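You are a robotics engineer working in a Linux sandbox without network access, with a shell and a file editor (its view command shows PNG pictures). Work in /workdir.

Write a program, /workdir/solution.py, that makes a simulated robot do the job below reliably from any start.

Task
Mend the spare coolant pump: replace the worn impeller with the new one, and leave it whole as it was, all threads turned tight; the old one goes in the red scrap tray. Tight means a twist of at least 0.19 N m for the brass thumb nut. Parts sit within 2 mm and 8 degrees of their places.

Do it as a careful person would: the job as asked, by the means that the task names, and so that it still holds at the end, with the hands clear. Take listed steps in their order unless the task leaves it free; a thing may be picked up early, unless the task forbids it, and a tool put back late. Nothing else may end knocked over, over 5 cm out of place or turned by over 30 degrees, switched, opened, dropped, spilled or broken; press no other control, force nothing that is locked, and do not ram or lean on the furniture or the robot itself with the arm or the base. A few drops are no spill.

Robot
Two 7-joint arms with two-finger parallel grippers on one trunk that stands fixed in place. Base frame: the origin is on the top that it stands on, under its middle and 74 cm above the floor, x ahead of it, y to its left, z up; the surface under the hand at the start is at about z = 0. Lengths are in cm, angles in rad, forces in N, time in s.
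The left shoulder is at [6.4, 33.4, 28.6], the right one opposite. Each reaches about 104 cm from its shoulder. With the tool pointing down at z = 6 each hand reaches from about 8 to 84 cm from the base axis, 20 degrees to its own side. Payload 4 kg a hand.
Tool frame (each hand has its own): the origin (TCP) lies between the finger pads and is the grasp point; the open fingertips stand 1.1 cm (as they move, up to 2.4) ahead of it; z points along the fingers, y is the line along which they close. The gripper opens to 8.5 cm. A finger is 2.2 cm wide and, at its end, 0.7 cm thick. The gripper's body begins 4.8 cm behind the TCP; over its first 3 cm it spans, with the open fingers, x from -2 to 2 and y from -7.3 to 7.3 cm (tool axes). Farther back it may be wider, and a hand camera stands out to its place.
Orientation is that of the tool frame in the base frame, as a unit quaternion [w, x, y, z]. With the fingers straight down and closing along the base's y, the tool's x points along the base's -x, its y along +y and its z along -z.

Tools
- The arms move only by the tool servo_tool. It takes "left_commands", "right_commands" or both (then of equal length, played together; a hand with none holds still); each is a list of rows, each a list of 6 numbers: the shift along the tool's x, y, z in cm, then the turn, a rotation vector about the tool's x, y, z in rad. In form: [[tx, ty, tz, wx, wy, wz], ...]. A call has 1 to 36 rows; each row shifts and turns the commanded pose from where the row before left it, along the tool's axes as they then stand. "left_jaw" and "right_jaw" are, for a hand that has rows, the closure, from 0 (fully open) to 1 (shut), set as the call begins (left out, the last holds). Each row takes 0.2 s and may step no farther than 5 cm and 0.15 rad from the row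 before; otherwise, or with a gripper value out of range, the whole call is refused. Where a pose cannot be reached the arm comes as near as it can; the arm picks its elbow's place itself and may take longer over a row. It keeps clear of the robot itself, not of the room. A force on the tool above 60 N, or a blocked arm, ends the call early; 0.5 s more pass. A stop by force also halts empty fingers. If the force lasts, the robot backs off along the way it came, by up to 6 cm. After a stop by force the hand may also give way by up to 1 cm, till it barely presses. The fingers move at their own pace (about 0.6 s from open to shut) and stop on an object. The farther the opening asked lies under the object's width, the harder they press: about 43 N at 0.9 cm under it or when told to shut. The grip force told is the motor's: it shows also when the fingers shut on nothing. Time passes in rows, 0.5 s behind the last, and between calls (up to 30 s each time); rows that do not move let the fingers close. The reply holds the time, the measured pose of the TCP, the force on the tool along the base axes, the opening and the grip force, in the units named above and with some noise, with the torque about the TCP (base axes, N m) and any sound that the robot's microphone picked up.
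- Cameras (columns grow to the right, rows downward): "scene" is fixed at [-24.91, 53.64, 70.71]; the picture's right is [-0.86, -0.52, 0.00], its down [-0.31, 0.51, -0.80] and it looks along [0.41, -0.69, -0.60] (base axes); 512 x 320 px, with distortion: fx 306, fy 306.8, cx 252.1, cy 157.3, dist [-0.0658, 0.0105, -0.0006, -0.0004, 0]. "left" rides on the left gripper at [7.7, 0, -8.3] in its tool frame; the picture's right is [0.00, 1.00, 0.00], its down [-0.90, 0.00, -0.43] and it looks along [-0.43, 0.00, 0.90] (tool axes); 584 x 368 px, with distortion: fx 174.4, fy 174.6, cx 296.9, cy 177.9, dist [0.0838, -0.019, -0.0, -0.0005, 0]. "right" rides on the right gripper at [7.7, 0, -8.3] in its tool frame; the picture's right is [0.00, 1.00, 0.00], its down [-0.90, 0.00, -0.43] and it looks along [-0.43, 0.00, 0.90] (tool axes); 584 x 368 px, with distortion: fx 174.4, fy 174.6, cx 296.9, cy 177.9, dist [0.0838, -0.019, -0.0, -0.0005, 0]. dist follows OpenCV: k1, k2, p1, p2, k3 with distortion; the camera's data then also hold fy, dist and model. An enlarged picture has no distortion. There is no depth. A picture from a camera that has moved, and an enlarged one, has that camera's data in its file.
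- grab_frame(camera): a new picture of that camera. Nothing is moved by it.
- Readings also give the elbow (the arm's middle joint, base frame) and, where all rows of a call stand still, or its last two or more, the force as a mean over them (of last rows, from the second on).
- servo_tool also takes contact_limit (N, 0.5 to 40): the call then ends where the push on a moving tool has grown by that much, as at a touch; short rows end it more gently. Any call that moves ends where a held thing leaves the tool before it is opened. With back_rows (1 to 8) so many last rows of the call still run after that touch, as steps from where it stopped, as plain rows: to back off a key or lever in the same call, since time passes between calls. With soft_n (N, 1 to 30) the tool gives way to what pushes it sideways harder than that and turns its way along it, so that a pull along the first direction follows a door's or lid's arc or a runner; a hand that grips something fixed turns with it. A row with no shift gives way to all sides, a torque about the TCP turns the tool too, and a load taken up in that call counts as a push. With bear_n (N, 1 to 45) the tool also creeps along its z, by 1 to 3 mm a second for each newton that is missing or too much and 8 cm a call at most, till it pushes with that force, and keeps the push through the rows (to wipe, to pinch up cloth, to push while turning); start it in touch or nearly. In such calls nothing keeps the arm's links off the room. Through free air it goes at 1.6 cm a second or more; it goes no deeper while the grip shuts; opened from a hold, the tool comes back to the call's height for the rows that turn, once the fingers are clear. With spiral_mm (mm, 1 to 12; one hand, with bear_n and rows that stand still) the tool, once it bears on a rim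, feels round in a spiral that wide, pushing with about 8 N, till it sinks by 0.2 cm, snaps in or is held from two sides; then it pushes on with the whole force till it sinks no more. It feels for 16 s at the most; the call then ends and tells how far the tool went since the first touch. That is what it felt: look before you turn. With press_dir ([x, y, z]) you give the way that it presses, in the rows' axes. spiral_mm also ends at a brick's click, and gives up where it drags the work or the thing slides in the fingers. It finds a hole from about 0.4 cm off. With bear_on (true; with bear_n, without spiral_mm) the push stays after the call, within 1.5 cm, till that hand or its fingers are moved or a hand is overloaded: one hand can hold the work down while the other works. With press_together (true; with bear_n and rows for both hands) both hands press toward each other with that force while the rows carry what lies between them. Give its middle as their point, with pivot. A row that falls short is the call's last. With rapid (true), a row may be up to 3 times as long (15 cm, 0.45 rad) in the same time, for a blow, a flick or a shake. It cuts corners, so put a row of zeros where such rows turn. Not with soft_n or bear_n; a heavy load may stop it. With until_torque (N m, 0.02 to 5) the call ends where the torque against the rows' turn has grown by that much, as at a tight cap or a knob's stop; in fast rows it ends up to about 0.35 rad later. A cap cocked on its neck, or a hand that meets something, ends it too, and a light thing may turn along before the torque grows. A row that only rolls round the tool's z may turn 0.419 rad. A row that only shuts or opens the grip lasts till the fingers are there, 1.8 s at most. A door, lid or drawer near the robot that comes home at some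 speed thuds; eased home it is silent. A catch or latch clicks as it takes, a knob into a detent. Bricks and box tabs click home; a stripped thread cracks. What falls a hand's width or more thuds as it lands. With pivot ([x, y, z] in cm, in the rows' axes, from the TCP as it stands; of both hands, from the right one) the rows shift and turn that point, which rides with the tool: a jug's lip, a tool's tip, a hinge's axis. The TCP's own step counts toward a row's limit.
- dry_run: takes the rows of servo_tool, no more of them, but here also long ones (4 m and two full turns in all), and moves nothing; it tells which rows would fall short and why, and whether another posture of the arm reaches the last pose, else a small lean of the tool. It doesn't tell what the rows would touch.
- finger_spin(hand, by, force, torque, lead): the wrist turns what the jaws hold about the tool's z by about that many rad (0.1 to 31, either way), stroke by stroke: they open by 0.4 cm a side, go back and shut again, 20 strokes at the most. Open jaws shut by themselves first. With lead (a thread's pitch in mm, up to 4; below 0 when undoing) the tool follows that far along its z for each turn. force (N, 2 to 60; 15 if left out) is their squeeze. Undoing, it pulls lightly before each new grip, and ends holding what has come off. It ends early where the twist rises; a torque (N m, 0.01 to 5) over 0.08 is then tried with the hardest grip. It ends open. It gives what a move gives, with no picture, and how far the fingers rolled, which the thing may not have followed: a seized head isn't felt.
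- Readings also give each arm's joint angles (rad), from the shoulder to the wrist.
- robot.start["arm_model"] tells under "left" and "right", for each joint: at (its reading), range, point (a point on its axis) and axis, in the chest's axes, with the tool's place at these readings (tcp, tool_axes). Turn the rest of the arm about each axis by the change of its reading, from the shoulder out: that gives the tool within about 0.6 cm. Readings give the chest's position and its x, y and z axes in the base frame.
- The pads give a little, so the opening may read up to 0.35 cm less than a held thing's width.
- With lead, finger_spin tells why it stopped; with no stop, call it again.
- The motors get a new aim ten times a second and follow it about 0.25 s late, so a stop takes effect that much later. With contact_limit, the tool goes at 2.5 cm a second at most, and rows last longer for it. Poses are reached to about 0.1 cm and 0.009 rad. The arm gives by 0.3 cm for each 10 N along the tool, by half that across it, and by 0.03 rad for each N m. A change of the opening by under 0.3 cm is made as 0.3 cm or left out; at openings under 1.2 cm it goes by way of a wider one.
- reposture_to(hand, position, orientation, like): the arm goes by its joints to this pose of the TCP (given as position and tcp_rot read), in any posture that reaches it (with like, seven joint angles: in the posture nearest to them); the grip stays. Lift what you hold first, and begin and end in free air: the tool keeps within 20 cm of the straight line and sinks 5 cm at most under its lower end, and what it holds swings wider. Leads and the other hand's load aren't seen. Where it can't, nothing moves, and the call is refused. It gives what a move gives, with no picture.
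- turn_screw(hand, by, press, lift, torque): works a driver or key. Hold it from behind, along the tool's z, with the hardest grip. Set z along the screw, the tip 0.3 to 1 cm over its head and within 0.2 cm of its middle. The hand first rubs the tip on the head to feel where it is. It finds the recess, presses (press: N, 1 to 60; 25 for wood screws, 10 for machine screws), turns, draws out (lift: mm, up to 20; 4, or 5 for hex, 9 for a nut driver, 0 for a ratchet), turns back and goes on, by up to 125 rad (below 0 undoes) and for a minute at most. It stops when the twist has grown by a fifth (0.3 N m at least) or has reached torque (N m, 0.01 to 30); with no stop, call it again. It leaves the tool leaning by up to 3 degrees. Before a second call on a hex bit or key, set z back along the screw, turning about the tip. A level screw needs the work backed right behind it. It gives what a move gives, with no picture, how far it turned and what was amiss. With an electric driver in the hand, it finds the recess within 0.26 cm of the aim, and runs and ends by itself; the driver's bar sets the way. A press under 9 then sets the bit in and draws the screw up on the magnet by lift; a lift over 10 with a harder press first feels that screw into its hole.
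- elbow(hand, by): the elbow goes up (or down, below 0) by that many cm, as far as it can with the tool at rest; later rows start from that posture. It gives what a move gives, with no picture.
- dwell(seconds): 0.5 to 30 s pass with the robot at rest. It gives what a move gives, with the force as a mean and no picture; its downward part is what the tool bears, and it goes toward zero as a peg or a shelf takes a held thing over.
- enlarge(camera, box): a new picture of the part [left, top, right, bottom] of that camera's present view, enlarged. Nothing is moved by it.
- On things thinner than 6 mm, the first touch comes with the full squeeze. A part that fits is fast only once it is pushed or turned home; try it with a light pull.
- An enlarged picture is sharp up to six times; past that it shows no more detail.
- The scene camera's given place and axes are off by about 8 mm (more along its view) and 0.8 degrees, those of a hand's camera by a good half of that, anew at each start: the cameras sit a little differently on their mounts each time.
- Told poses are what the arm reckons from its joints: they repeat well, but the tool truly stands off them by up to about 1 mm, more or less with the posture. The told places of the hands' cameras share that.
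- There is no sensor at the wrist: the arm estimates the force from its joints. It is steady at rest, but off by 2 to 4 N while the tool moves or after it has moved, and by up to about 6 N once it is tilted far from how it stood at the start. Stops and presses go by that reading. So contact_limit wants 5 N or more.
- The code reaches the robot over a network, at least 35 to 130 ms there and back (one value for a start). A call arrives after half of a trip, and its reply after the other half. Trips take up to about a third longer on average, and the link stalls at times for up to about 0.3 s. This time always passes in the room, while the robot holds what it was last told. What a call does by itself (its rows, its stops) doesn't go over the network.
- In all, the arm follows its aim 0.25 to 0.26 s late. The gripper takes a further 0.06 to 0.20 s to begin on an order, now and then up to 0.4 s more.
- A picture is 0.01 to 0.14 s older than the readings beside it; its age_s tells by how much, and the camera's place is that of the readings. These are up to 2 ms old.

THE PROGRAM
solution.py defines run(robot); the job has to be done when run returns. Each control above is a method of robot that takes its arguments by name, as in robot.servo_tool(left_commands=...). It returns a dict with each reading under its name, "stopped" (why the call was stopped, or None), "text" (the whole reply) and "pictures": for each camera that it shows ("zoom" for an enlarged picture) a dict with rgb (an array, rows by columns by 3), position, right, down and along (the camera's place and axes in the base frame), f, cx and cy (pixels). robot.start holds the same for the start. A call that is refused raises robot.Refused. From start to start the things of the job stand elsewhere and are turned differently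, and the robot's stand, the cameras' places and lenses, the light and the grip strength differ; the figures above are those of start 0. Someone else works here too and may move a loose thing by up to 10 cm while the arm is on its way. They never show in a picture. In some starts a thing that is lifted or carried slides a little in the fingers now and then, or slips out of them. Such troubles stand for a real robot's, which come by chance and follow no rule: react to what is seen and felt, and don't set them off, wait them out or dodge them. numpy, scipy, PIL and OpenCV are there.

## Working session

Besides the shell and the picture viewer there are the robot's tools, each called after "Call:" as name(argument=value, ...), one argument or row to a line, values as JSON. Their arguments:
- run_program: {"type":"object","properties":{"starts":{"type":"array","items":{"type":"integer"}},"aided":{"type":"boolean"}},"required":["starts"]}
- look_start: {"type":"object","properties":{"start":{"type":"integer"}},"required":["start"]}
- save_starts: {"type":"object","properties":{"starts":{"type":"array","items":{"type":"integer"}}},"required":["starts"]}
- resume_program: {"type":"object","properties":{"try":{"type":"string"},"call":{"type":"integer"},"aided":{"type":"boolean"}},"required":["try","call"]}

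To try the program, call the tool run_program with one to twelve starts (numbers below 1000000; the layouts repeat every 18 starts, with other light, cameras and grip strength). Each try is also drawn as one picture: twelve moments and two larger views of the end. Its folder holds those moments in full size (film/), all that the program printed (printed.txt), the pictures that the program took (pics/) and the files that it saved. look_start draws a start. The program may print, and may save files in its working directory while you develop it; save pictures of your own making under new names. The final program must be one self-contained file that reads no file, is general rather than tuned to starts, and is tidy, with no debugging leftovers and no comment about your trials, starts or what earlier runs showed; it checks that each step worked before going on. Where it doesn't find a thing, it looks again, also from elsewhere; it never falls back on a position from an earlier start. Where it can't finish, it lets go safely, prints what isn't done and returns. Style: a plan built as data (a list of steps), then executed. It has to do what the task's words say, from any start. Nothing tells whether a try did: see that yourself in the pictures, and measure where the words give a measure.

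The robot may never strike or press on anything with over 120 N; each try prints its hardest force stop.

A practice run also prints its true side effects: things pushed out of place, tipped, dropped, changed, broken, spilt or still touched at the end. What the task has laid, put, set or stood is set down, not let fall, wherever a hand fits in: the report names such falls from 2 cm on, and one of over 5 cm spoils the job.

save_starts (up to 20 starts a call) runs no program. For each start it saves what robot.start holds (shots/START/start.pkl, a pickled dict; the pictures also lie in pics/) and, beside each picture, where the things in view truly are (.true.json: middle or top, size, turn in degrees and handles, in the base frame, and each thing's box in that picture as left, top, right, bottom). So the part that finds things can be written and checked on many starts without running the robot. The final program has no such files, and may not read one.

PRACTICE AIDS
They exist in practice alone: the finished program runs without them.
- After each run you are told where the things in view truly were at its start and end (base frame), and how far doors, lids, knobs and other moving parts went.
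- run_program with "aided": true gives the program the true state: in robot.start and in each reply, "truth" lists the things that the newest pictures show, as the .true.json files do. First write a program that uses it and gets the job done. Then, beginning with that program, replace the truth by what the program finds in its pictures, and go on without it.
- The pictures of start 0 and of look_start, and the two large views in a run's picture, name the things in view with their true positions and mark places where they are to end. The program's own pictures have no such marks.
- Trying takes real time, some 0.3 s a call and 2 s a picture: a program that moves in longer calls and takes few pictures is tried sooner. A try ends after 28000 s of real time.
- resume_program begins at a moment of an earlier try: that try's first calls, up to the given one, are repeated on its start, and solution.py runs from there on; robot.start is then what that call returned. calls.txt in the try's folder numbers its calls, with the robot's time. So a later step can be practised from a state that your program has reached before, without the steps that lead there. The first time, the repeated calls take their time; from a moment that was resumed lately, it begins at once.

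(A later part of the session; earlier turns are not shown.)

```bash
cd /workdir; cat src/e_bench.py src/f_place.py
```

```text
# ------------------------------------------------------------------------------------- bench
# A solid is an upright prism round a level line: its two ends, a radius and the top's height.

def solid(start, end, radius, top):
    return [start[0], start[1], end[0], end[1], radius, top]


def fence(pose, half, radius, top):
    corners = pose(np.multiply([[1, 1, 0], [-1, 1, 0], [-1, -1, 0], [1, -1, 0]], half))
    return [solid(a, b, radius, top) for a, b in zip(corners, np.roll(corners, 1, 0))]


def pump_solids(pump):
    """The bare pump: flange and outlet, shaft pin, foot, studs, bolts and base plate."""
    bars = (((STUD_OFFSET, 0, 0), 1.4), ((3.5, 0, 0), 2.6), ((0, 0, 0), 4.5), ((0, 6, 0), 1.1))
    posts = [(0, 0, 0.3, PIN_TOP), (0, 0, 4.9, 2.6)]
    posts += [(x, 0, 0.3, STUD_TOP) for x in (-STUD_OFFSET, STUD_OFFSET)]
    posts += [(x, y, 0.6, 1.3) for x in (-5.4, 5.4) for y in (-4.85, 4.85)]
    return ([solid(pump(end), pump(np.negative(end)), radius, COVER_SEAT) for end, radius in bars]
            + [solid(pump([x, y, 0]), pump([x, y, 0]), radius, top) for x, y, radius, top in posts]
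            + fence(pump, [5.55, 4.9, 0], 1.0, 0.85))


def part_solids(part, pose):
    tops = [(pose([x, 0, top]), radius) for x, radius, top in part.discs]
    return [solid(top, top, radius, top[2]) for top, radius in tops]


def robot_solids(arms):
    foot = [solid((-10, 0), (5, 0), 3.2, 10.6), solid((0, 0), (0, 0), 5.5, 8)]
    mast = [solid((1 - 0.24 * z, 0), (1 - 0.24 * z, 0), 2.2, z + 6) for z in range(10, 70, 8)]
    return foot + mast + [solid(arm.shoulder, arm.shoulder, 4.8, 45) for arm in arms]


def level_distances(points, solids):
    solids = np.asarray(solids, float)
    line = solids[:, 2:4] - solids[:, :2]
    offset = points[..., None, :2] - solids[:, :2]
    share = np.clip((offset * line).sum(-1) / ((line ** 2).sum(-1) + 1e-9), 0, 1)
    return length(offset - share[..., None] * line) - solids[:, 4]


def clearance(spheres, solids):
    """The least distance between any of the spheres and any of the solids."""
    if not solids:
        return np.inf
    aside = level_distances(spheres, solids)
    above = spheres[:, 2:3] - np.asarray(solids)[:, 5]
    distance = (np.hypot(np.maximum(aside, 0), np.maximum(above, 0))
                + np.minimum(np.maximum(aside, above), 0))
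    return (distance - spheres[:, 3:]).min()


class BenchMap:
    """Which cells of the bench top were last seen as bare wood."""
    CELL = 0.5

    def __init__(self):
        xs, ys = np.arange(-30, 60, self.CELL), np.arange(-75, 75, self.CELL)
        self.cells = np.stack(np.meshgrid(xs, ys, 0.0, indexing="ij"), -1)[:, :, 0]
        self.bare = np.zeros(self.cells.shape[:2], bool)
        self.covered = np.zeros_like(self.bare)
        self.top = np.zeros_like(self.bare)
        self.wood = None

    def index(self, points):
        steps = np.round((points[..., :2] - self.cells[0, 0, :2]) / self.CELL).astype(int)
        return tuple(np.moveaxis(np.clip(steps, 0, np.array(self.bare.shape) - 1), -1, 0))

    def depth(self, mask):
        """How far each cell lies inside a mask."""
        steps = cv2.distanceTransform(np.pad(np.uint8(mask), 1), cv2.DIST_L2, 5)
        return steps[1:-1, 1:-1] * self.CELL

    def update(self, view, solids, load=None):
        """Take in a wide picture, leaving out what known solids or the hand's load hide."""
        in_sight = cv2.erode(view.open, np.ones((9, 9), np.uint8)) & view.clear_of(solids, 0.7)
        if load is not None:
            view.blank(in_sight, load)
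        pixels = view.project(self.cells)
        steep = length(self.cells - view.camera.p) < 2.2 * view.camera.p[2]
        seen = (view.sample(np.float32(in_sight), pixels) > 0.99) & steep
        known = self.bare if self.bare.any() else length(self.cells - [12, 0, 0]) < 18
        if (seen & known).sum() > 200:
            self.wood = np.median(view.sample(view.chroma(), pixels)[seen & known], axis=0)
        wood = cv2.medianBlur(np.uint8(view.colours(self.wood)["wood"]), 3)
        wood = view.sample(np.float32(wood), pixels) > 0.5
        self.bare = np.where(seen, wood, self.bare)
        self.covered = np.where(seen, ~wood, self.covered)
        count, labels = cv2.connectedComponents(np.uint8(self.depth(self.bare) > 1.6))
        wide = np.isin(labels, [k for k in range(1, count) if (labels == k).sum() > 150])
        wide = self.bare & (self.depth(~wide) < 2.2)
        if wide.any():
            outline = cv2.convexHull(cv2.findNonZero(np.uint8(wide | self.top)))
            self.top = cv2.fillConvexPoly(np.uint8(self.top), outline, 1) > 0

    def strangers(self, known):
        """Solids over large things on the bench that are none of the known ones."""
        inside = self.depth((self.depth(~(self.covered & self.top)) < 1.2) & self.top)
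        cells, inside = self.cells[::4, ::4], inside[::4, ::4]
        found = (inside > 4) & (inside < 8) & (level_distances(cells, known).min(-1) > 6.5)
        return [solid(cell, cell, deep, min(27, 5 * deep))
                for cell, deep in zip(cells[found], inside[found])]


# --------------------------------------------------------------------------------- workplace

TRAVEL, HOVER = 21.0, 4.0
OVER_PARTS, OVER_STUDS = 4.8, STUD_TOP + 1.0
HUB = Pose([20, 0, 28], tool_axes(0))
YAWS = np.arange(-180, 180, 15) * DEG
LEANS = np.arange(-60, 46, 7.5) * DEG
ON_A_LEVEL = (1, 1, 0.05, 0.003, 0.003, 0.15)


class Workplace:
    """What is known of the bench, and how the working arm moves and looks about over it."""

    def __init__(self, robot):
        self.arms = [Arm(robot, hand) for hand in ("left", "right")]
        self.arm, self.other = sorted(self.arms, key=lambda arm: abs(arm.pose.p[1]))
        self.parts, self.bench, self.strangers = pump_parts(), BenchMap(), []
        self.pump = self.tray = None
        self.load = self.held = None    # the part in the fingers and its pose in the tool's frame
        self.failures, self.dice = 0, np.random.default_rng(0)

    @property
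    def pace(self):
        return 2.2 if self.load else 3.4

    def seat(self, part):
        return self.pump * Pose(part.seat)

    def on_seat(self, part):
        if part.lost or part.pose.tilt > 0.12:
            return False
        off = part.pose(part.height * UP) - self.seat(part)(part.height * UP)
        return length(off[:2]) < 0.3 and abs(off[2]) < (0.3 if part.period else 0.8)

    def things(self, but=None):
        """Solids of the known things; leaving out a seated part leaves out the whole pump."""
        with_pump = but is not self.pump and not (but and self.on_seat(but))
        solids = robot_solids(self.arms) + (pump_solids(self.pump) if with_pump else [])
        if self.tray:
            solids += fence(self.tray, TRAY_HALF, 0.3, TRAY_RIM)
        for part in self.parts.values():
            if not (part.lost or part in (but, self.load) or self.on_seat(part) and not with_pump):
                solids += part_solids(part, part.pose)
        return solids

    def room(self, poses, gap, but=None):
        """How far hand, forearm and load stay from everything at these poses."""
        spheres = [self.arm.spheres(pose, gap) for pose in poses]
        if any(s is None for s in spheres):
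            return -np.inf
        for pose in poses if self.load else ():
            spheres += [np.r_[(pose * self.held)([x, 0, r]), r] for x, r, _ in self.load.discs]
        return clearance(np.vstack(spheres), self.things(but) + self.strangers)

    def ranked(self, options, gap, but=None):
        """Of pairs of a tool pose and its cost, the poses that leave room, the best first.

        After failures the costs are shaken up, so that the same thing is not tried for ever.
        """
        costs = {}
        for pose, cost in options:
            room = self.room([pose.shifted(z * UP) for z in (0, 3, 7)], gap, but)
            if room > 0.05:
                costs[pose] = (cost + max(0, 2.5 - room) + self.failures * self.dice.random()
                               + 3 * max(0, abs(self.arm.roll(pose)) - 2.0))
        return sorted(costs, key=costs.get)

    def off_pump(self, pose):
        return length(((pose * self.held).p - self.pump.p)[:2]) if self.load else np.inf

    def carried_at(self, pose, height):
        """A pose, raised until the load is at least this high."""
        lowest = self.load.corners(pose * self.held, 0)[:, 2].min()
        return pose.shifted(max(0, height - lowest) * UP)

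    def exits(self, pose, toward):
        """Poses for free travel that lie a clear, straight move from a pose, the best first.

        A load is kept low and leaves the pump by a short way. Else the hand goes straight up,
        or it slants away from the idle arm or toward its own shoulder.
        """
        ends, gap = [], self.arm.gap
        if self.off_pump(pose) < 7 and pose.p[2] > STUD_TOP:
            off = (pose * self.held).at_height(0).p - self.pump.p
            out = bearing(off + 2 * heading(bearing(toward.p - self.pump.p)))
            ends = [pose.shifted((8 + self.load.breadth) * heading(out + aside) - off)
                    for aside in (0, -0.5, 0.5)]
        elif self.load:
            ends = [self.carried_at(pose, height) for height in (OVER_PARTS, OVER_STUDS)]
        top = pose.at_height(max(pose.p[2], TRAVEL))
        inward = heading(bearing(self.arm.shoulder - pose.p))
        ends += [top, top.shifted(5 * heading(bearing(pose.p - self.other.shoulder)))]
        ends += [top.shifted(d * inward).swung(-0.012 * d * self.arm.roll(pose)) for d in (5, 12)]
        least, shares = min(self.room([pose], gap) - 0.2, 0.3), np.linspace(0.1, 0.9, 9)
        return [end for end in ends if self.room([end], gap) > 0
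                and self.room([between(pose, end, share) for share in shares], gap) >= least]

    def detours(self, start, end):
        """Lists of corners that a way between two poses in free air may take."""
        hub = HUB.at_height(max(start.p[2], end.p[2], HUB.p[2]))
        detours = [[], [Pose(start.p, end.R)], [Pose(end.p, start.R)], [hub],
                   [Pose(hub.p, start.R), Pose(hub.p, end.R)],
                   [start.at_height(36), end.at_height(36)]]
        if self.load:
            middle = between(start, end, 0.5).p
            detours += [[Pose(self.pump.p + 13 * heading(side) + middle[2] * UP, axes)]
                        for side in (bearing(middle - self.pump.p), 0) for axes in (start.R, end.R)]
        return detours

    def is_clear(self, way):
        """Whether a way keeps its distance from everything and takes no load over the pump.

        After repeated failures a closer way will do.
        """
        ends, leeway = [way[0], way[-1]], max(0, self.failures - 1)
        distance = (1.0 if self.load else 1.5) - 0.1 * leeway
        least = np.clip(self.room(ends, self.arm.gap) - 0.2, 0, distance)
        return (min(map(self.off_pump, way)) >= min(9, *map(self.off_pump, ends)) - 1 - 2 * leeway
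                and self.room(way, self.arm.gap) >= least)

    def route(self, goal, then):
        """A short, clear way to a goal that the arm can follow, and on to the pose then."""
        here, options, blocked = self.arm.pose, [], set()
        if length((here.p - goal.p)[:2]) < 1.5 and length(row_between(here, goal)[3:]) < 0.2:
            return [goal] if self.arm.can_follow([goal, then]) == 2 else None
        for (i, start), (j, end) in product(enumerate(self.exits(here, goal)),
                                            enumerate(self.exits(goal, here))):
            for vias in self.detours(start, end):
                legs = np.diff([pose.p for pose in (here, start, *vias, end, goal)], axis=0)
                options.append((length(legs).sum() + 5 * (i + j) + len(vias), start, vias, end))
        for _, start, vias, end in sorted(options, key=lambda option: option[0]):
            way = self.arm.sweep([start, *vias, end], self.pace)[:-1] + [end]
            if blocked.isdisjoint(way) and self.is_clear(way):
                checks = [*way[:-1:len(way) // 30 + 1], end, goal, then]
                count = self.arm.can_follow(checks)
                if count == len(checks):
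                    return way + [goal]
                blocked.add(checks[count])
                if len(blocked) > 9 or blocked & {goal, then}:
                    break
        return None

    def move(self, *poses, **options):
        """Move the arm, and notice if its load is lost on the way."""
        stopped = self.arm.move(*poses, **options)
        self.check_load(stopped)
        return stopped

    def check_load(self, stopped=None):
        if self.load and ("left the tool" in str(stopped) or self.arm.gap < self.load.width - 0.5):
            part, self.load = self.load, None
            part.pose, part.lost, part.tumbled = self.arm.pose * self.held, True, True
            raise Trouble(f"the {part.name} slipped out of the fingers")

    def go_above(self, poses, above, gap=None):
        """Travel to a height above an early one of the poses that the arm gets to; returns it."""
        for rank in np.unique(np.int32(np.geomspace(1, len(poses) + 0.5, 20))) if poses else ():
            pose = poses[rank - 1]
            way = self.route(pose.shifted(above * UP), pose)
            if way:
                stopped = self.move(*way, gap=gap, step=self.pace)
                if stopped or length(self.arm.pose.p - way[-1].p) > 1:
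                    raise Trouble("the arm did not get where it was sent")
                return pose
        raise OutOfReach("the arm finds no way there")

    def go_to_view(self, place, yaw=0.0):
        """Bring the hand near a place and a yaw, for a look."""
        nearer = HUB.at_height(max(place[2], TRAVEL)).p - place
        options = [(Pose(place + share * nearer, tool_axes(y)),
                    3 * abs(wrap(y - yaw)) + 0.6 * share * length(nearer))
                   for y in YAWS for share in (0, 0.2, 0.5, 0.8, 1)]
        options = [(pose, cost) for pose, cost in options if self.room([pose], self.arm.gap) > 1
                   and clearance(self.arm.spheres(pose, self.arm.gap), self.strangers) > 4]
        self.go_above(self.ranked(options, self.arm.gap), 0)

    def go_round(self, place):
        """Bring the hand near a place, for a look from another side."""
        self.go_to_view(place, self.arm.pose.yaw - np.copysign(1.6, self.arm.roll(self.arm.pose)))

    def glance(self):
        """A wide picture, which also goes into the map of the bench."""
        view = self.arm.look_wide()
        load = self.load.corners(self.arm.pose * self.held, 0.5) if self.load else None
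        self.bench.update(view, self.things(), load)
        return view

    def look_for(self, name, detect, near=None):
        """Look from one place after another until detect finds the thing."""
        side = np.sign(self.other.shoulder[1])
        views = [((24, 8 * side, 42), 0), ((20, 22 * side, 36), 0), ((20, -8 * side, 36), 0),
                 ((14, 8 * side, 40), 2.2 * side), ((22, 36 * side, 36), 1.2 * side)]
        if near is not None:
            views[:0] = [((near[0], near[1] + aside * side, 27), yaw * side)
                         for aside, yaw in ((0, 0), (0, 3.0), (-18, 1.6), (5, 1.6))]
        for place, yaw in views:
            with suppress(OutOfReach):
                self.go_to_view(np.array(place, float), yaw)
                found = detect(self.glance())
                if found:
                    return found
        raise Trouble(f"the {name} is nowhere to be seen")

    def patches(self, view, colour, z, least, most):
        """Places of the patches of a colour that have a fitting area and are no known part."""
        known = [solid for part in self.parts.values() if part.colour == colour and not part.lost
                 for solid in part_solids(part, part.pose)]
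        found = view.blobs(view.colours(self.bench.wood)[colour] & view.clear_of(known, 0.2), z)
        return [place for place, area in found if least < area < most and length(place) < 85]

    def detect_pump(self, view):
        for place in sorted(self.patches(view, "green", 7, 6, 150), key=length)[:4]:
            zoom = [self.arm.look_at(place + box((-11, 11), (-11, 11), (6,)))]
            guesses = [upright(place - 7 * UP, yaw) for yaw in np.arange(0, 180, 3) * DEG]
            fits = [locate(zoom, closed_pump_edges, [rough.swung(a * DEG) for a in range(-4, 5)],
                           1.0, (1, 1, 1, 0.01, 0.01, 0.05))
                    for rough in search(zoom, pump_outline, guesses, 7, 0.3)]
            pose, support = max(fits, key=lambda fit: fit[1])
            if support > 0.6:
                away = bearing(pose.p - self.arm.shoulder)
                return upright(pose.at_height(0).p, away + wrap(pose.yaw - away, np.pi))
        return None

    def detect_tray(self, view):
        for place in self.patches(view, "red", 1.5, 40, 400):
            guesses = [upright(place - 1.5 * UP, yaw) for yaw in np.arange(0, 180, 5) * DEG]
            pose, support = locate([view], tray_edges, guesses, 5, ON_A_LEVEL)
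            if support > 0.5:
                return pose
        return None

    def detect_part(self, view, part):
        area, last = np.pi * part.radius * part.breadth, part.pose or self.pump
        from_wood = self.bench.depth(~self.bench.bare)
        places = [place for place
                  in self.patches(view, part.colour, part.height / 3, 0.3 * area, 2.5 * area)
                  if from_wood[self.bench.index(place)] < part.breadth + 3
                  or length(place - [self.pump.p, self.tray.p]).min() < 10]
        if part.tumbled:
            on_top = self.patches(view, part.colour, PIN_TOP, 0.3 * area, 2.5 * area)
            places += [place for place in on_top
                       if length((place - self.pump.p)[:2]) < 7 + part.radius]
            if length((last.p - self.seat(part).p)[:2]) < 4:
                places.append(self.seat(part).at_height(PIN_TOP).p)
        for place in sorted(places, key=lambda place: length((place - last.p)[:2]))[:5]:
            if part.tumbled:
                pose = self.examine(part, place)
            else:
                if self.failures:
                    self.go_to_view(place + 15 * UP, self.arm.pose.yaw)
                pose = self.inspect(part, upright(place * [1, 1, 0], last.yaw), 2, part.period / 2)
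            if pose and all(other.lost or length(other.pose.p - pose.p) > 1
                            for other in self.parts.values() if other.colour == part.colour):
                return pose
        return None

    def inspect(self, part, guess, reach, swing=0.1):
        """An upright part's pose from a close look near a guess, or None if it is not there."""
        view = self.arm.look_at(part.corners(guess, reach))
        turns = np.arange(-swing, swing + 0.01, 0.05) if part.period else [0]
        guesses = [guess.swung(angle) for angle in turns]
        pose, support = locate([view], part.edges_at(guess), guesses, reach, ON_A_LEVEL)
        return upright(pose.at_height(guess.p[2]).p, pose.yaw) if support > 0.55 else None

    def examine(self, part, place):
        """The pose of a part that may lie any way up near a place, or None if it is not there."""
        def recognise(views, middles, least):
            pose, support = any_way_up(views, part, middles)
            body = pose(ring(0.7 * part.breadth, 0.4, 24)[:, :3])
            tint = max(view.share_of(part.colour, self.bench.wood, body) for view in views)
            return pose if support > least and tint > 0.3 else None

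        slope = self.arm.pose(self.arm.mount.p) - place
        low, high = (-2.4, 2.5) if place[2] > 5 else (0, 1.3 + part.breadth)
        middles = place + np.outer(np.arange(low, high, 0.4), slope / slope[2])
        frame = (middles[:, None] + (part.radius + 1) * box((-1, 1), (-1, 1), [0])).reshape(-1, 3)
        if not recognise([self.arm.look_at(frame)], middles[1::3], 0.5):
            return None
        self.go_to_view(place + 9 * UP, self.arm.pose.yaw)
        views = [self.arm.look_at(frame)]
        self.go_round(place + 9 * UP)
        views.append(self.arm.look_at(frame))
        common_colour = part.colour in ("white", "grey")
        return recognise(views, middles, 0.6 if common_colour else 0.52)

    def find(self, part):
        if part.lost:
            part.pose = self.look_for(part.name, lambda view: self.detect_part(view, part),
                                      part.pose and part.pose.p)
            part.lost = False
            self.strangers = [thing for thing in self.strangers
                              if length(thing[:2] - part.pose.p[:2]) > part.radius + 1.5]
        if part.tumbled and self.on_seat(part):
            part.pose, part.tumbled = self.seat(part).at_height(part.pose.p[2]), False
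        elif part.tumbled and part.pose.tilt < 0.2 and part.pose.p[2] < 0.22:
            part.pose, part.tumbled = upright(part.pose.at_height(0).p, part.pose.yaw), False

    def calibrate(self):
        """Fit the camera's mount and the pump's place to pictures taken from several sides."""
        side, shots, seen = np.sign(self.other.shoulder[1]), [], self.pump
        for x, z, yaw in ((0, 30, 0), (STUD_OFFSET, 20, 0), (0, 19, -0.5), (-STUD_OFFSET, 19, 0),
                          (-STUD_OFFSET, 20, 1.3), (-2, 20, 2.6), (-2, 30, 2.6)):
            with suppress(OutOfReach):
                self.go_to_view(self.pump([x, 0, z]), side * yaw)
                view = self.arm.look_at(seen(box((-8, 8), (-3, 3), (NUT_SEAT, 14.5))))
                guesses = [seen.shifted(rise * UP) for rise in (-0.7, 0, 0.7)]
                pose, support = locate([view], closed_pump_edges, guesses, 1.8,
                                       (1, 1, 1, 0.01, 0.01, 0.03))
                if support > 0.62:
                    seen = pose
                    shots.append((view, view.match(closed_pump_edges, pose, 1.5)))
        if len(shots) < 5:
            raise Trouble("too few pictures show the pump")

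        def solution(x):
            return (self.arm.mount * Pose(0.5 * x[:3], turn(0.008 * x[3:6])),
                    self.pump * upright([x[6], x[7], 0], 0.03 * x[8]))

        def misfits(x):
            mount, pump = solution(x)
            errors = [x]
            for (view, (*matches, weight, _)), play in zip(shots, x[9:].reshape(-1, 6)):
                view.camera = view.tool * Pose(0.04 * play[:3], turn(0.0015 * play[3:])) * mount
                errors.append(weight * view.misfit(matches, pump))
            return np.concatenate(errors)

        self.arm.mount, self.pump = solution(least_squares(misfits, np.zeros(9 + 6 * len(shots))).x)

    def free_spots(self, part, taken=()):
        """Poses on bare bench where a part can lie, with their costs, the best first.

        A good one is near and roomy, and for a round part it is far from the bench's edge.
        """
        bench, spots = self.bench, []
        cells = bench.cells[::3, ::3].reshape(-1, 3)
        reach = length((cells - self.arm.shoulder)[:, :2])
        handy = (reach > 27) & (reach < 68) & (length(cells - self.pump.p) < 35)
        cells, reach = cells[handy], reach[handy]
        free = np.minimum(bench.depth(~bench.covered),
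                          level_distances(bench.cells, self.things() + list(taken)).min(-1))
        from_edge = bench.depth(bench.top)
        free = np.where(bench.bare, np.minimum(free, from_edge), 0)
        tall = [solid for solid in self.things() + self.strangers if solid[5] > 6]
        seat = self.seat(part).at_height(0).p
        lines = seat + np.linspace(0, 1, 20)[:, None, None] * (cells - seat)
        over_things = sum((level_distances(lines, solids).min(-1) < part.breadth + 0.5).mean(0)
                          for solids in (self.things(), tall))
        awkward = ((0.15 + 0.2 * over_things) * length(cells - seat)
                   + 0.1 * np.maximum(0, reach - 62)
                   + 0.5 * np.maximum(0, 9 - level_distances(cells, tall).min(-1))
                   + 0.3 * np.maximum(0, 20 - length((cells - self.other.shoulder)[:, :2]))
                   + 0.2 * np.maximum(0, -cells[:, 0])
                   + 0.7 * np.maximum(0, 9 - from_edge[bench.index(cells)]) * (not part.period))
        for angle in np.arange(-90, 90, 30) * DEG if part.radius > part.breadth else [0]:
            along = heading(self.pump.yaw + angle)
            margin = np.min([free[bench.index(cells + x * along)] - r for x, r, _ in part.discs], 0)
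            costs = awkward + np.maximum(0, 5 - margin) + 0.6 * abs(angle)
            spots += [(costs[k], k, bearing(along)) for k in np.flatnonzero(margin > 1.5)]
        spots, chosen = sorted(spots), []
        while spots and len(chosen) < 25:
            cost, best, yaw = spots[0]
            chosen.append((upright(cells[best], yaw), cost))
            spots = [spot for spot in spots if length(cells[spot[1]] - cells[best]) > 2.5]
        return chosen
```

```bash
cd /workdir; cat src/g_job.py src/h_plan.py
```

```text
# --------------------------------------------------------------------------------------- job

TOUCH, PRESS, TIGHT = 8, 27, 0.27


class Job(Workplace):
    """The steps of the repair. Each can be begun again after it has raised Trouble."""

    def find_pump(self):
        """Find the pump, choose the arm that reaches it best and have the other stand clear."""
        self.pump = self.look_for("pump", self.detect_pump)
        self.arm, self.other = sorted(
            self.arms, key=lambda arm: abs(length((arm.shoulder - self.pump.p)[:2]) - 50))
        self.note_closed_pump()
        self.other.stand_clear(self.pump.p)

    def survey(self):
        self.tray = self.look_for("scrap tray", self.detect_tray)
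        self.bench.covered[:] = False
        self.glance()
        self.strangers = self.bench.strangers(self.things())

    def measure_pump(self):
        self.calibrate()
        self.note_closed_pump()

    def note_closed_pump(self):
        for part in self.parts.values():
            if part.name != "new impeller":
                part.pose, part.lost = self.seat(part), False

    def make_way(self, place):
        """Turn the idle arm out of the way of work near it; returns whether it had to turn."""
        swing = abs(self.other.facing_for(place) - self.other.facing)
        needed = length((place - self.other.shoulder)[:2]) < 18.5 and swing > 0.3
        if needed:
            self.stand_back()
            self.other.stand_clear(place)
        return needed

    def hover(self, poses, above, gap=None):
        """Go above one of the poses, having the idle arm make way if need be."""
        try:
            return self.go_above(poses, above, gap)
        except OutOfReach:
            if not (poses and self.make_way(poses[0].p)):
                raise
            return self.go_above(poses, above, gap)

    def grips(self, part, leans):
        """Grips of a part, the best first; one of the cover has to suit its seat as well.

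        A part that lies awkwardly may also be gripped askew, off its middle or less deep.
        """
        axis, grips = part.pose.R[:, 2], []
        awkward = part.tumbled or self.failures > 1 and len(leans) > 1
        for yaw, lean in product(YAWS + bearing(axis), leans):
            grip, askew = part.grip(yaw, lean), abs(axis @ heading(yaw + np.pi / 2))
            if askew < 0.2:
                grips.append((grip, 5 * askew))
            if awkward and (askew < 0.6 or part.name == "cap"):
                cost = askew + 3 * np.sin(2 * np.arcsin(min(askew, 1))) + 2 * bool(lean)
                grips += [(grip * Pose(shift), cost + abs(shift[0]) - 3 * shift[2])
                          for shift in box((-0.7, 0, 0.7), [0], (0, -0.35, -0.7))]
        options = []
        for grip, cost in grips:
            relative = part.pose.inverse() * grip
            cost += 0.3 * abs(grip.yaw) + 3 * (np.pi - relative.tilt)
            if part.name == "cover":
                seated = self.seat(part) * relative
                cramped = self.room([seated], part.opening, self.pump) < 2
                cost += 0.5 * abs(seated.yaw) + 10 * cramped
            options.append((grip, cost))
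        return self.ranked(options, part.opening, part)

    def approach(self, part, leans):
        """Hover over a part, following it if it has been moved; returns the pose for the grip."""
        for _ in range(6):
            self.find(part)
            grip = self.hover(self.grips(part, leans), HOVER, part.opening)
            if self.on_seat(part) or part.tumbled:
                return grip
            seen = self.inspect(part, part.pose, 1.6)
            part.lost = not seen
            if seen:
                shift, part.pose = seen.p - part.pose.p, seen
                if length(shift) < 0.25:
                    return grip.shifted(shift)
        raise Trouble(f"the {part.name} is not where it was seen")

    def lower_to(self, goal, step, slack):
        """Go down until a touch; one that comes too early may be noise and is tried once more."""
        for _ in range(2):
            self.move(goal, step=step, contact_limit=TOUCH)
            if length(self.arm.pose.p - goal.p) < slack:
                return True
        return False

    def lower_round(self, part, grip):
        if not self.lower_to(grip, 0.45, 0.3):
            part.lost = part.tumbled = True
            raise Trouble(f"the fingers did not get down round the {part.name}")

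    def check_grip(self, part):
        if abs(self.arm.gap - part.width) > 0.35:
            part.lost = part.tumbled = True
            raise Trouble(f"the fingers did not close on the {part.name}")

    def take(self, part, leans=LEANS):
        grip = self.approach(part, leans)
        self.lower_round(part, grip)
        self.arm.set_gap(0)
        self.check_grip(part)
        self.load, self.held = part, self.arm.pose.inverse() * part.pose
        self.lift()

    def lift(self):
        """Lift the load free. One that has shifted may hang low over the studs, and goes higher."""
        on_pump = self.off_pump(self.arm.pose) < 9 and self.arm.pose.p[2] > IMPELLER_SEAT
        self.move(self.carried_at(self.arm.pose.shifted(UP), on_pump * OVER_STUDS), step=0.4)
        if on_pump and not self.measure_load(0.4):
            self.move(self.arm.pose.shifted((self.load.height - self.load.hold) * UP), step=0.3)

    def let_go(self):
        part, self.load = self.load, None
        self.arm.set_gap(part.opening)
        part.pose = self.arm.pose * self.held
        self.move(self.arm.pose.shifted(HOVER * UP), step=1.5)

    def set_down(self, goal, level):
        """Lower the load to the tool pose goal until it touches, let go and see where it lies."""
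        part = self.load
        self.lower_to(goal.shifted(-0.8 * UP), 0.22, 1.8)
        self.let_go()
        guess = upright(part.pose.at_height(level).p, part.pose.yaw)
        seen = not part.tumbled and self.inspect(part, guess, 1.5, 0.3)
        part.pose, part.lost, part.tumbled = seen or part.pose, not seen, not seen

    def attitudes(self):
        """The load's axes at the leans for laying it down, the most upright first."""
        x, y, z = self.held.R[:, 2]
        leans = np.array([0, -1, 1, -2, 2]) * np.pi / 2 - np.arctan2(x, -z) * (abs(y) < 0.7)
        leans = leans[(leans > LEANS[0] - 0.03) & (leans < LEANS[-1] + 0.03)]
        return [tool_axes(0, lean) @ self.held.R for lean in leans[:1 + self.load.toppled]]

    def easy_to_take(self, part, pose):
        """Whether the hand will have room for its next grip of a part that lies at this pose."""
        grips = [part.grip(bearing(pose.R[:, 2]) + side, lean * np.sin(pose.tilt), pose)
                 for side, lean in ((0, LEANS[-2]), (np.pi, LEANS[1]))]
        return any(self.room([grip, grip.at_height(TRAVEL)], part.opening) > 1.5 for grip in grips)

    def lay_aside(self):
        part, cover = self.load, self.parts["cover"]
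        for _ in range(4):
            kept = self.free_spots(cover)[:1] if part is not cover and self.on_seat(cover) else []
            spots = self.free_spots(part, part_solids(cover, kept[0][0]) if kept else [])
            options = []
            for (spot, cost), (rank, axes) in product(spots, enumerate(self.attitudes())):
                lying = part.resting(spot.p, axes)
                for angle in (0, np.pi) if part is cover else YAWS[::2]:
                    pose = lying.swung(spot.yaw + angle - lying.yaw, spot.p)
                    tool, hard = pose * self.held.inverse(), not self.easy_to_take(part, pose)
                    options.append((tool, cost + 0.4 * abs(tool.yaw) + 5 * hard + 20 * rank))
            goal = self.go_above(self.ranked(options, part.opening), OVER_PARTS)
            self.glance()
            distances = level_distances(self.bench.cells, part_solids(part, goal * self.held))
            if (self.bench.covered & (distances.min(-1) < 1.2)).sum() < 4:
                return self.set_down(goal, 0)
        raise Trouble(f"there is no free place for the {part.name}")

    def put_on_bench(self, part):
        """See that a part stands upright on the bench, turning it over in stages if need be."""
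        for _ in range(6):
            self.find(part)
            if part.pose.p[2] < 5 and not part.tumbled:
                return
            self.take(part, (0,) if self.on_seat(part) else LEANS)
            self.lay_aside()
        raise Trouble(f"the {part.name} does not stand on the bench")

    def in_tray(self, part):
        middle = self.tray.inverse()(part.pose(part.height / 2 * UP))
        return not part.lost and (np.abs(middle) < TRAY_HALF + [-1.3, -1.3, 2.3]).all()

    def scrap(self, part):
        self.find(part)
        if self.in_tray(part) and self.failures > 5:
            return
        self.take(part, (0,) if self.on_seat(part) else LEANS)
        for _ in range(4):
            options = []
            for spot in box((-3, 0, 3), (-1.5, 0, 1.5), (TRAY_FLOOR,)):
                for lean in LEANS:
                    lying = part.resting(self.tray(spot), tool_axes(0, lean) @ self.held.R)
                    cost = 6 * np.sin(lying.tilt) + 0.15 * length(spot)
                    options += [(lying.swung(yaw, self.tray(spot)) * self.held.inverse(),
                                 cost + 0.2 * abs(yaw)) for yaw in YAWS[::2] if cost < 3.6]
            goal = self.go_above(self.ranked(options, part.opening), OVER_PARTS + 1)
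            before = self.tray
            self.tray = (self.detect_tray(self.glance())
                         or self.look_for("scrap tray", self.detect_tray, before.p))
            swing = wrap(self.tray.yaw - before.yaw, np.pi)
            if length(self.tray.p - before.p) < 0.8 and abs(swing) < 0.1:
                break
        self.set_down(self.go_above([goal], OVER_PARTS), TRAY_FLOOR)
        self.tray = self.look_for("scrap tray", self.detect_tray, self.arm.pose.p)
        self.find(part)
        if not self.in_tray(part):
            raise Trouble(f"the {part.name} is not in the tray")

    def wrist_room(self, nut):
        """The lean and the longest run of yaws at which the hand has room round a nut's stud."""
        seat = self.seat(nut)
        yaws = bearing(seat.p - self.arm.shoulder) + np.arange(-150, 151, 10) * DEG
        for lean in (0, 0.17, 0.3):
            runs = [[]]
            for yaw in yaws:
                if self.room([nut.grip(yaw, lean, seat)], nut.opening, self.pump) > 1.2:
                    runs[-1].append(yaw)
                else:
                    runs.append([])
            run = max(runs, key=len)
            if len(run) > 7:
                return lean, sorted(sorted(run, key=lambda yaw: abs(yaw - yaws.mean()))[:24])
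        raise OutOfReach(f"there is no room to turn the {nut.name}")

    def stroke_ends(self, nut, yaws):
        """How far the hand, where it is, can swing clockwise and counterclockwise round a nut."""
        swings = np.array(yaws) - np.mean(yaws) - wrap(self.arm.pose.yaw - np.mean(yaws))
        ends = []
        for way in (np.r_[0, swings[swings < 0][::-1]], np.r_[0, swings[swings > 0]]):
            poses = [self.arm.pose.swung(angle, self.seat(nut).p) for angle in way]
            count = min(self.arm.can_follow([pose.shifted(z * UP) for pose in poses])
                        for z in (0, 7))
            ends.append(way[-1] if count == len(way) else way[max(count - 2, 0)])
        if ends[1] - ends[0] < 0.6:
            raise OutOfReach(f"there is no room to turn the {nut.name}")
        return ends

    def swing(self, nut, grip, start, end, shut, pace=0.25, pull=0.0, **options):
        """Swing round a nut, open or turning it; grip is the pose at no swing, on the tight nut.

        Returns the angle that was reached and whether the twist stopped the hand.
        """
        seat = self.seat(nut).p

        def rise(angle):
            lead = shut * PITCH * (angle - start) / (2 * np.pi)
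            return np.clip(nut.pose.p[2] - seat[2] + lead, 0, THREAD_TURNS * PITCH)

        poses, pace = [], pace if grip.tilt > 3.1 else min(pace, 0.14)
        for share in np.linspace(0, 1, int(abs(end - start) / pace) + 2)[1:]:
            angle = start + share * (end - start)
            poses.append(grip.swung(angle, seat).shifted((rise(angle) + share * pull) * UP))
        stopped = self.move(*poses, twist=0.4, gap=0 if shut else nut.opening, wait=2, rapid=True,
                            **options)
        middle = (start + end) / 2
        reached = middle + wrap(self.arm.pose.yaw - grip.yaw - middle)
        nut.pose = nut.pose.at_height(seat[2] + rise(reached))
        if shut:
            self.check_grip(nut)
        if stopped and "torque" not in stopped:
            raise Trouble(f"the hand was stopped while turning the {nut.name}")
        return reached, bool(stopped)

    def reach_nut(self, nut):
        """Put the open fingers round a nut on its stud; returns the grip and the stroke's ends."""
        self.make_way(nut.pose.p)
        lean, yaws = self.wrist_room(nut)
        options = [(nut.grip(yaw, lean), 0.3 * abs(wrap(yaw))) for yaw in yaws[3:-1]]
        grip = self.go_above(self.ranked(options, nut.opening, nut), HOVER, nut.opening)
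        self.lower_round(nut, grip)
        return grip.shifted(self.seat(nut).p - nut.pose.p), *self.stroke_ends(nut, yaws)

    def unscrew(self, nut):
        self.find(nut)
        if not self.on_seat(nut):
            return self.put_on_bench(nut)
        grip, low, high = self.reach_nut(nut)
        left = 2 * np.pi * (THREAD_TURNS + 0.2 - (nut.pose.p[2] - NUT_SEAT) / PITCH)
        angle = 0
        while left > -2 * np.pi * THREAD_TURNS:
            left -= high - low
            self.swing(nut, grip, angle, low, shut=False)
            angle, _ = self.swing(nut, grip, low, high, shut=True, pull=0.3 * (left < 0))
            if left < 0 and self.comes_off(nut, grip):
                self.lay_aside()
                return self.put_on_bench(nut)
        raise Trouble(f"the {nut.name} does not come off")

    def comes_off(self, nut, grip):
        """Pull lightly at the gripped nut, and lift it off if it is free."""
        start = self.arm.pose
        self.load, self.held = nut, grip.inverse() * self.seat(nut)
        self.move(start.shifted(0.8 * UP), step=0.12, contact_limit=TOUCH)
        if self.arm.pose.p[2] < start.p[2] + 0.4:
            self.load = None
            self.move(start)
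            return False
        self.lift()
        return True

    def measure_load(self, within):
        """See exactly how the load sits in the fingers; returns whether it is as it was gripped."""
        part = self.load
        view = self.arm.look_at(part.corners(self.arm.pose * self.held, 0.4))
        self.check_load()
        guess = self.arm.pose * self.held
        pose, support = locate([view], part.edges, [guess], 0.25,
                               (0.2, 0.2, 0.04, 0.005, 0.005, 0.05))
        if support < 0.6 or length(pose.p - guess.p) > within:
            return False
        self.held = self.arm.pose.inverse() * pose
        return True

    def insert(self, part, depth, yaws=YAWS):
        """Bring the load over its pin or studs and down until its underside is at depth."""
        entry = self.seat(part).at_height(part.entry + 0.3)
        if part.period:
            turns = [0] if part.name == "cover" else np.arange(4) * part.period
        else:
            turns = np.array(yaws) - (entry * self.held.inverse()).yaw
        options = [entry.swung(a) * self.held.inverse() for a in turns]
        options = [(pose, 0.3 * abs(pose.yaw)) for pose in options]
        options = self.ranked(options, part.opening, self.pump)
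        entry = self.hover(options, OVER_STUDS - entry.p[2]) * self.held
        if not self.measure_load(0.18 + 0.05 * self.failures):
            raise Trouble(f"the {part.name} has shifted in the fingers")
        above = entry * self.held.inverse()
        self.move(above)
        goal = above.shifted((depth - entry.p[2]) * UP)
        if not self.lower_to(goal.shifted(-0.3 * UP), 0.15, 0.55):
            self.move(wait=3, bear_n=12, spiral_mm=3, press_dir=(-UP @ self.arm.pose.R).tolist())
        if self.arm.pose.p[2] > goal.p[2] + 0.25:
            raise Trouble(f"the {part.name} does not go down")

    def fetch(self, part, lean=0.0):
        """Take a part; one that only a strongly leaning hand reaches is first laid nearer."""
        self.put_on_bench(part)
        self.make_way(self.seat(part).p)
        try:
            self.take(part, (lean,))
        except OutOfReach:
            self.take(part)
            self.lay_aside()
            self.put_on_bench(part)
            self.take(part, (lean,))

    def check_seat(self, part, within):
        seat = self.seat(part)
        seen = self.inspect(part, seat, 0.5, 0)
        if not seen:
            self.go_round(seat.at_height(TRAVEL).p)
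            seen = self.inspect(part, seat, 0.5, 0)
        if not seen or length(seen.p - seat.p) > within:
            part.lost = part.tumbled = True
            raise Trouble(f"the {part.name} is not on its seat")
        part.pose = seat

    def fit(self, part):
        self.find(part)
        if not self.on_seat(part):
            self.fetch(part)
            self.insert(part, part.seat[2])
            self.let_go()
        self.check_seat(part, 0.3)

    def press_home(self, part):
        """Push on a part with shut fingertips."""
        self.fit(part)
        top = self.seat(part)((part.height + fingertip(0)) * UP)
        options = [(Pose(top, tool_axes(yaw)), 0.3 * abs(yaw)) for yaw in YAWS]
        touch = self.go_above(self.ranked(options, 0, self.pump), HOVER, 0)
        self.move(touch.shifted(0.8 * UP), wait=2)
        pressed = self.move(touch.shifted(-2.2 * UP), step=0.1, contact_limit=PRESS)
        proud = self.arm.pose.p[2] - top[2]
        self.move(touch.shifted(HOVER * UP))
        self.arm.set_gap(part.opening)
        if not pressed or proud > 0.35:
            raise Trouble(f"the {part.name} is not home")
        self.check_seat(part, 0.25)

    def screw_on(self, nut):
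        """Start a nut and run it down tight; one that keeps failing on its stud is started anew."""
        self.find(nut)
        if self.failures == 3:
            self.unscrew(nut)
        if not self.on_seat(nut):
            lean, yaws = self.wrist_room(nut)
            self.fetch(nut, lean)
            self.insert(nut, NUT_SEAT + THREAD_TURNS * PITCH, yaws[3:-1])
            self.let_go()
            nut.pose = self.seat(nut).shifted(THREAD_TURNS * PITCH * UP)
        grip, low, high = self.reach_nut(nut)
        angle, turned, tight = 0, 0, False
        while not tight:
            if turned > 2 * np.pi * (THREAD_TURNS + 3):
                raise Trouble(f"the {nut.name} does not get tight")
            self.swing(nut, grip, angle, high, shut=False)
            angle, snug = self.swing(nut, grip, high, low, shut=True, until_torque=TIGHT)
            turned += high - angle
            if snug or turned > 2 * np.pi * (THREAD_TURNS + 0.3):
                start = min(high, max(angle, low + 1.3))
                angle, tight = self.tighten(nut, grip, angle, max(low, start - 1.3), start)
        self.arm.set_gap(nut.opening)
        self.move(self.arm.pose.shifted(HOVER * UP), step=1.5)
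        self.check_seat(nut, 0.2)

    def tighten(self, nut, grip, angle, low, high):
        """Turn until the pads slip round the nut; it is tight if three other tries stop at once."""
        limit = {"until_torque": TIGHT}
        for options in (limit, {}, limit, limit):
            self.arm.set_gap(nut.opening)
            self.swing(nut, grip, angle, high, shut=False)
            angle, stopped = self.swing(nut, grip, high, low, shut=True, pace=0.07, **options)
            if options and not (stopped and high - angle < 0.5):
                return angle, False
        return angle, True

    def stand_back(self):
        self.go_to_view(HUB.at_height(36).p)

    def recover(self):
        """Get the hand free and empty after a step has gone wrong."""
        if self.load:
            self.lift()
            self.lay_aside()
        elif self.arm.pose.p[2] < 32:
            self.arm.set_gap(self.arm.gap + 1.3)
            self.move(self.arm.pose.shifted(5 * UP), step=0.5)

    def give_up(self):
        if self.load:
            self.move(self.arm.pose.at_height(1.5), step=0.4, contact_limit=TOUCH)
            self.let_go()
        self.stand_back()


# -------------------------------------------------------------------------------------- plan

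ATTEMPTS = 8
PLAN = [
    ("find the pump", Job.find_pump),
    ("find the scrap tray and what else is on the bench", Job.survey),
    ("measure the pump's place", Job.measure_pump),
    ("find the new impeller", Job.find, "new impeller"),
    ("unscrew the near nut", Job.unscrew, "near nut"),
    ("unscrew the far nut", Job.unscrew, "far nut"),
    ("lift off the cover", Job.put_on_bench, "cover"),
    ("pull off the shaft cap", Job.put_on_bench, "cap"),
    ("put the worn impeller in the scrap tray", Job.scrap, "worn impeller"),
    ("fit the new impeller", Job.fit, "new impeller"),
    ("put on the shaft cap", Job.fit, "cap"),
    ("press the shaft cap home", Job.press_home, "cap"),
    ("put on the cover", Job.fit, "cover"),
    ("screw the far nut tight", Job.screw_on, "far nut"),
    ("screw the near nut tight", Job.screw_on, "near nut"),
    ("take the hand clear", Job.stand_back),
]


def carry_out(job, title, action, *names):
    """Try one step until it has worked; returns whether it has."""
    for job.failures in range(ATTEMPTS):
        try:
            if job.failures:
                job.recover()
            action(job, *(job.parts[name] for name in names))
            return True
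        except Exception as trouble:
            print(f"{title}: {trouble}")
    return False


def run(robot):
    job = Job(robot)
    for done, step in enumerate(PLAN):
        if not carry_out(job, *step):
            with suppress(Exception):
                job.give_up()
            print("Not done: " + "; ".join(title for title, *_ in PLAN[done:]))
            return
    print("The pump is mended.")
```

```bash
cd /workdir; cat src/a_head.py src/b_parts.py
```

```text
"""Replace the impeller of the spare coolant pump.

One arm does the work while the other stands clear. Its hand camera is calibrated on the pump,
and every part is located by fitting a model of its edges to enlarged pictures: before it is
gripped, in the fingers, and after it is let go. Lengths are in cm, angles in rad, forces in N.
"""
import re
from contextlib import suppress
from dataclasses import dataclass
from itertools import product
from typing import Callable

import cv2
import numpy as np
from scipy.optimize import least_squares
from scipy.spatial.transform import Rotation

UP = np.array([0.0, 0.0, 1.0])
DEG = np.pi / 180


class Trouble(Exception):
    """A step did not work."""


class OutOfReach(Trouble):
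    """The arm has no clear way to a place."""


# ---------------------------------------------------------------------------------- geometry

def turn(vector):
    return Rotation.from_rotvec(vector).as_matrix()


def turn_vector(matrix):
    return Rotation.from_matrix(matrix).as_rotvec()


def wrap(angle, period=2 * np.pi):
    return (angle + period / 2) % period - period / 2


def bearing(vector):
    return np.arctan2(vector[1], vector[0])


def heading(angle):
    return np.stack([np.cos(angle), np.sin(angle), np.zeros_like(angle)], -1)


def length(vectors):
    return np.linalg.norm(vectors, axis=-1)


class Pose:
    """A place p and axes R in the base frame."""

    def __init__(self, p, R=np.eye(3)):
        self.p, self.R = np.array(p, float), np.array(R, float)

    def __call__(self, points):
        return np.asarray(points, float) @ self.R.T + self.p

    def __mul__(self, other):
        return Pose(self(other.p), self.R @ other.R)

    def inverse(self):
        return Pose(-self.R.T @ self.p, self.R.T)

    def shifted(self, shift):
        return Pose(self.p + shift, self.R)

    def at_height(self, z):
        return Pose([self.p[0], self.p[1], z], self.R)

    def swung(self, angle, about=None):
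        """This pose turned about the vertical through a point, by default its own place."""
        about = self.p if about is None else about
        spin = turn(angle * UP)
        return Pose(about + spin @ (self.p - about), spin @ self.R)

    @property
    def yaw(self):
        return bearing(self.R[:, 0])

    @property
    def tilt(self):
        return np.arccos(np.clip(self.R[2, 2], -1, 1))


def upright(p, yaw=0.0):
    return Pose(p, turn(yaw * UP))


def tool_axes(yaw, lean=0.0):
    """Fingers down, camera toward yaw; lean moves the wrist toward the camera's side."""
    return turn(yaw * UP) @ turn([0, lean, 0]) @ np.diag([1.0, -1.0, -1.0])


# ------------------------------------------------------------------------------------- parts
# An edge model lists points and tangents, in the part's frame, of the edges seen from an eye.
# A part's origin is the middle of its underside; the pump's x axis runs through its studs.

STUD_OFFSET, STUD_TOP, PIN_TOP = 5.8, 13.4, 12.8
IMPELLER_SEAT, COVER_SEAT, NUT_SEAT, CAP_SEAT = 9.3, 10.9, 11.72, 11.9
PITCH, THREAD_TURNS = 0.1, 6.0
TOPPLED = 60 * DEG
TRAY_HALF, TRAY_FLOOR, TRAY_RIM = np.array([7.3, 5.8, 0.0]), 0.4, 3.0


def ring(radius, z, count, x=0.0, y=0.0, near=None, far=None):
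    """A level circle, or its arc that is near to or far from an eye."""
    out = heading((np.arange(count) + 0.5) * 2 * np.pi / count)
    for eye, sign, least in ((near, 1, 0.3), (far, -1, -0.3)):
        if eye is not None:
            out = out[sign * out @ heading(bearing(eye - [x, y, 0])) > least]
    return np.hstack([radius * out + [x, y, z], np.cross(UP, out)])


def square(half, z, count):
    sides = []
    for out in heading(np.arange(4) * np.pi / 2):
        along = np.cross(UP, out)
        sides += [np.r_[half * (out + t * along) + z * UP, along]
                  for t in np.linspace(-0.8, 0.8, count)]
    return np.array(sides)


def flange_outline(z):
    """The rounded rhomb that the cover and the pump's top share."""
    slant = np.arccos((4.2 - 1.3) / STUD_OFFSET)
    out = heading(np.r_[np.linspace(0.1, slant, 5), [slant] * 6, np.linspace(slant, 1.5, 4)])
    blend = np.r_[[0.0] * 5, np.linspace(0.15, 0.85, 6), [1.0] * 4][:, None]
    quarter = np.hstack([(1 - blend) * [STUD_OFFSET, 0, 0] + (1.3 + 2.9 * blend) * out + z * UP,
                         np.cross(UP, out)])
    return np.vstack([quarter * [a, b, 1, a, b, 1] for a in (-1, 1) for b in (-1, 1)])


def placed(edges, eye, x, z):
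    return edges(eye - [x, 0, z]) + [x, 0, z, 0, 0, 0]


def nut_edges(eye):
    return np.vstack([ring(1.17, 1.49, 64, far=eye), ring(1.18, 0.41, 64, near=eye),
                      ring(0.32, 1.46, 20)])


def cap_edges(eye):
    return np.vstack([ring(0.6, 1.4, 24), ring(0.8, 1.2, 36), ring(0.8, 0.0, 60, near=eye)])


def strainer_edges(eye):
    middles = np.vstack([1.3 * heading(np.arange(12) * np.pi / 6),
                         0.6 * heading(np.arange(4) * np.pi / 2)])
    return np.vstack([ring(0.2, 3.6, 8, x, y) for x, y, _ in middles])


def cover_edges(eye):
    holes = [ring(0.32, 0.72, 14, x) for x in (-STUD_OFFSET, STUD_OFFSET)]
    return np.vstack([strainer_edges(eye), flange_outline(0.77)] + holes)


def impeller_edges(eye):
    """From afar, the two edges of the square hole's chamfer look like one."""
    chamfer = [square(0.57, 2.6, 5), square(0.465, 2.5, 9)]
    hole = chamfer if length(eye) < 25 else [square(0.55, 2.6, 9)]
    return np.vstack([ring(1.06, 2.6, 40), ring(2.8, 0.05, 72, near=eye)] + hole)


def closed_pump_edges(eye):
    nuts = [placed(nut_edges, eye, x, NUT_SEAT)[:-20] for x in (-STUD_OFFSET, STUD_OFFSET)]
    return np.vstack([placed(strainer_edges, eye, 0, COVER_SEAT)] + nuts)


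def pump_outline(eye):
    nuts = [ring(1.17, NUT_SEAT + 1.49, 24, x) for x in (-STUD_OFFSET, STUD_OFFSET)]
    return np.vstack([flange_outline(COVER_SEAT + 0.77)] + nuts)


def tray_edges(eye):
    return square(TRAY_HALF, TRAY_RIM, 20)


def turned(rings, walls):
    """The edge model, from any side, of rings (radius, z) and cylinders (radius, z, z)."""
    def edges(eye):
        found = [ring(radius, z, int(16 + 20 * radius)) for radius, z in rings]
        for radius, low, high in walls:
            if length(eye[:2]) > 3 * radius:
                sides = bearing(eye) + np.arccos(radius / length(eye[:2])) * np.array([1, -1])
                found += [np.r_[radius * out + z * UP, UP]
                          for out in heading(sides) for z in np.arange(low + 0.1, high, 0.15)]
        found = np.vstack(found)
        sight = found[:, :3] + np.geomspace(0.003, 0.3, 14)[:, None, None] * (eye - found[:, :3])
        out, z = length(sight[..., :2]) + 0.02, sight[..., 2]
        hidden = [(out < radius) & (z > low + 0.04) & (z < high - 0.04)
                  for radius, low, high in walls]
        return found[~np.any(hidden, (0, 1))]
    return edges


@dataclass(eq=False)
class Part:
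    name: str
    colour: str
    edges: Callable       # as seen from above
    outline: Callable     # as seen from any side
    discs: tuple          # (x, radius, top) of cylinders that cover it
    period: float         # the turn after which it looks the same; 0 if it is round
    neck: float           # its width where it is gripped,
    hold: float           # and the height of the fingertips there
    waist: float          # where it is gripped once it has toppled
    seat: tuple           # its place on the pump
    entry: float          # the height at which it meets the pin or the studs
    pose: Pose = None
    lost: bool = True     # it has to be looked for,
    tumbled: bool = False  # and may lie any way up

    @property
    def radius(self):
        return max(abs(x) + radius for x, radius, _ in self.discs)

    @property
    def breadth(self):
        return max(radius for _, radius, _ in self.discs)

    @property
    def height(self):
        return max(top for *_, top in self.discs)

    @property
    def toppled(self):
        return self.pose.tilt > TOPPLED

    @property
    def width(self):
        return 2 * self.radius if self.toppled else self.neck

    @property
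    def opening(self):
        return self.width + 1.3

    def edges_at(self, pose):
        """Its edge model near a pose, without what the pump's bore would hide there."""
        def edges(eye):
            model = self.edges(eye)
            return model[(abs(pose.p[2] - IMPELLER_SEAT) > 0.8) | (model[:, 2] > 0.1)]
        return edges

    def corners(self, pose, margin):
        x, y = self.radius + margin, self.breadth + margin
        return pose(box((-x, x), (-y, y), (0, self.height)))

    def resting(self, place, axes):
        """Its pose with these axes when it touches the level of a place under its middle."""
        level, slope = axes[2, 2], length(axes[2, :2])
        rise = abs(level) * self.height / 2 + slope * self.breadth
        return Pose(place + rise * UP - axes[:, 2] * self.height / 2, axes)

    def grip(self, yaw, lean=0.0, pose=None):
        """The tool's pose for a grip; a leaning hand grips with the lower corners of its pads."""
        pose, axes = pose or self.pose, tool_axes(yaw, lean)
        up, corner = pose.R[:, 2], pose(self.hold * UP)
        if pose.tilt > TOPPLED:
            depth = self.resting(np.zeros(3), pose.R)(self.waist * UP)[2] - 0.3
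            up, corner = UP, pose(self.waist * UP) - min(depth, 0.6 * self.radius, 1.0) * UP
        slope = -axes[:, 0] @ up
        middle = corner + PAD * (1 - abs(slope)) * abs(slope) * up
        return Pose(middle - axes @ [PAD * slope, 0, fingertip(self.width)], axes)


def pump_parts():
    def nut(name, x):
        outline = turned([(1.17, 1.49), (1.18, 0.41), (0.32, 1.46), (0.9, 0), (0.32, 0.03)],
                         [(1.18, 0.41, 1.49), (0.9, 0, 0.41)])
        return Part(name, "brass", nut_edges, outline, ((0, 1.2, 1.5),), period=0,
                    neck=2.4, hold=0.4, waist=0.9, seat=(x, 0, NUT_SEAT), entry=STUD_TOP)

    def impeller(name, colour):
        outline = turned([(1.06, 2.6), (2.8, 0.05)], [(1.1, 1.7, 2.6), (2.7, 0, 1.3)])
        return Part(name, colour, impeller_edges, outline, ((0, 2.8, 1.5), (0, 1.1, 2.6)),
                    period=np.pi / 2, neck=2.2, hold=1.72, waist=0.1,
                    seat=(0, 0, IMPELLER_SEAT), entry=PIN_TOP)

    rhomb = [(side * x, radius, 0.8) for x, radius in ((5.8, 1.4), (3.5, 2.6)) for side in (-1, 1)]
    cover = Part("cover", "grey", cover_edges, turned([(1.9, 3.6), (1.9, 0.8)], [(1.9, 0.8, 3.6)]),
                 (*rhomb, (0, 4.2, 0.8), (0, 1.9, 3.6)), period=np.pi,
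                 neck=3.8, hold=1.3, waist=2.2, seat=(0, 0, COVER_SEAT), entry=STUD_TOP)
    cap = Part("cap", "white", cap_edges,
               turned([(0.6, 1.4), (0.8, 1.2), (0.8, 0), (0.36, 0.03)], [(0.8, 0, 1.25)]),
               ((0, 0.8, 1.4),), period=0,
               neck=1.6, hold=0.32, waist=0.6, seat=(0, 0, CAP_SEAT), entry=PIN_TOP)
    parts = [nut("near nut", -STUD_OFFSET), nut("far nut", STUD_OFFSET), cover, cap,
             impeller("worn impeller", "brown"), impeller("new impeller", "brass")]
    return {part.name: part for part in parts}
```

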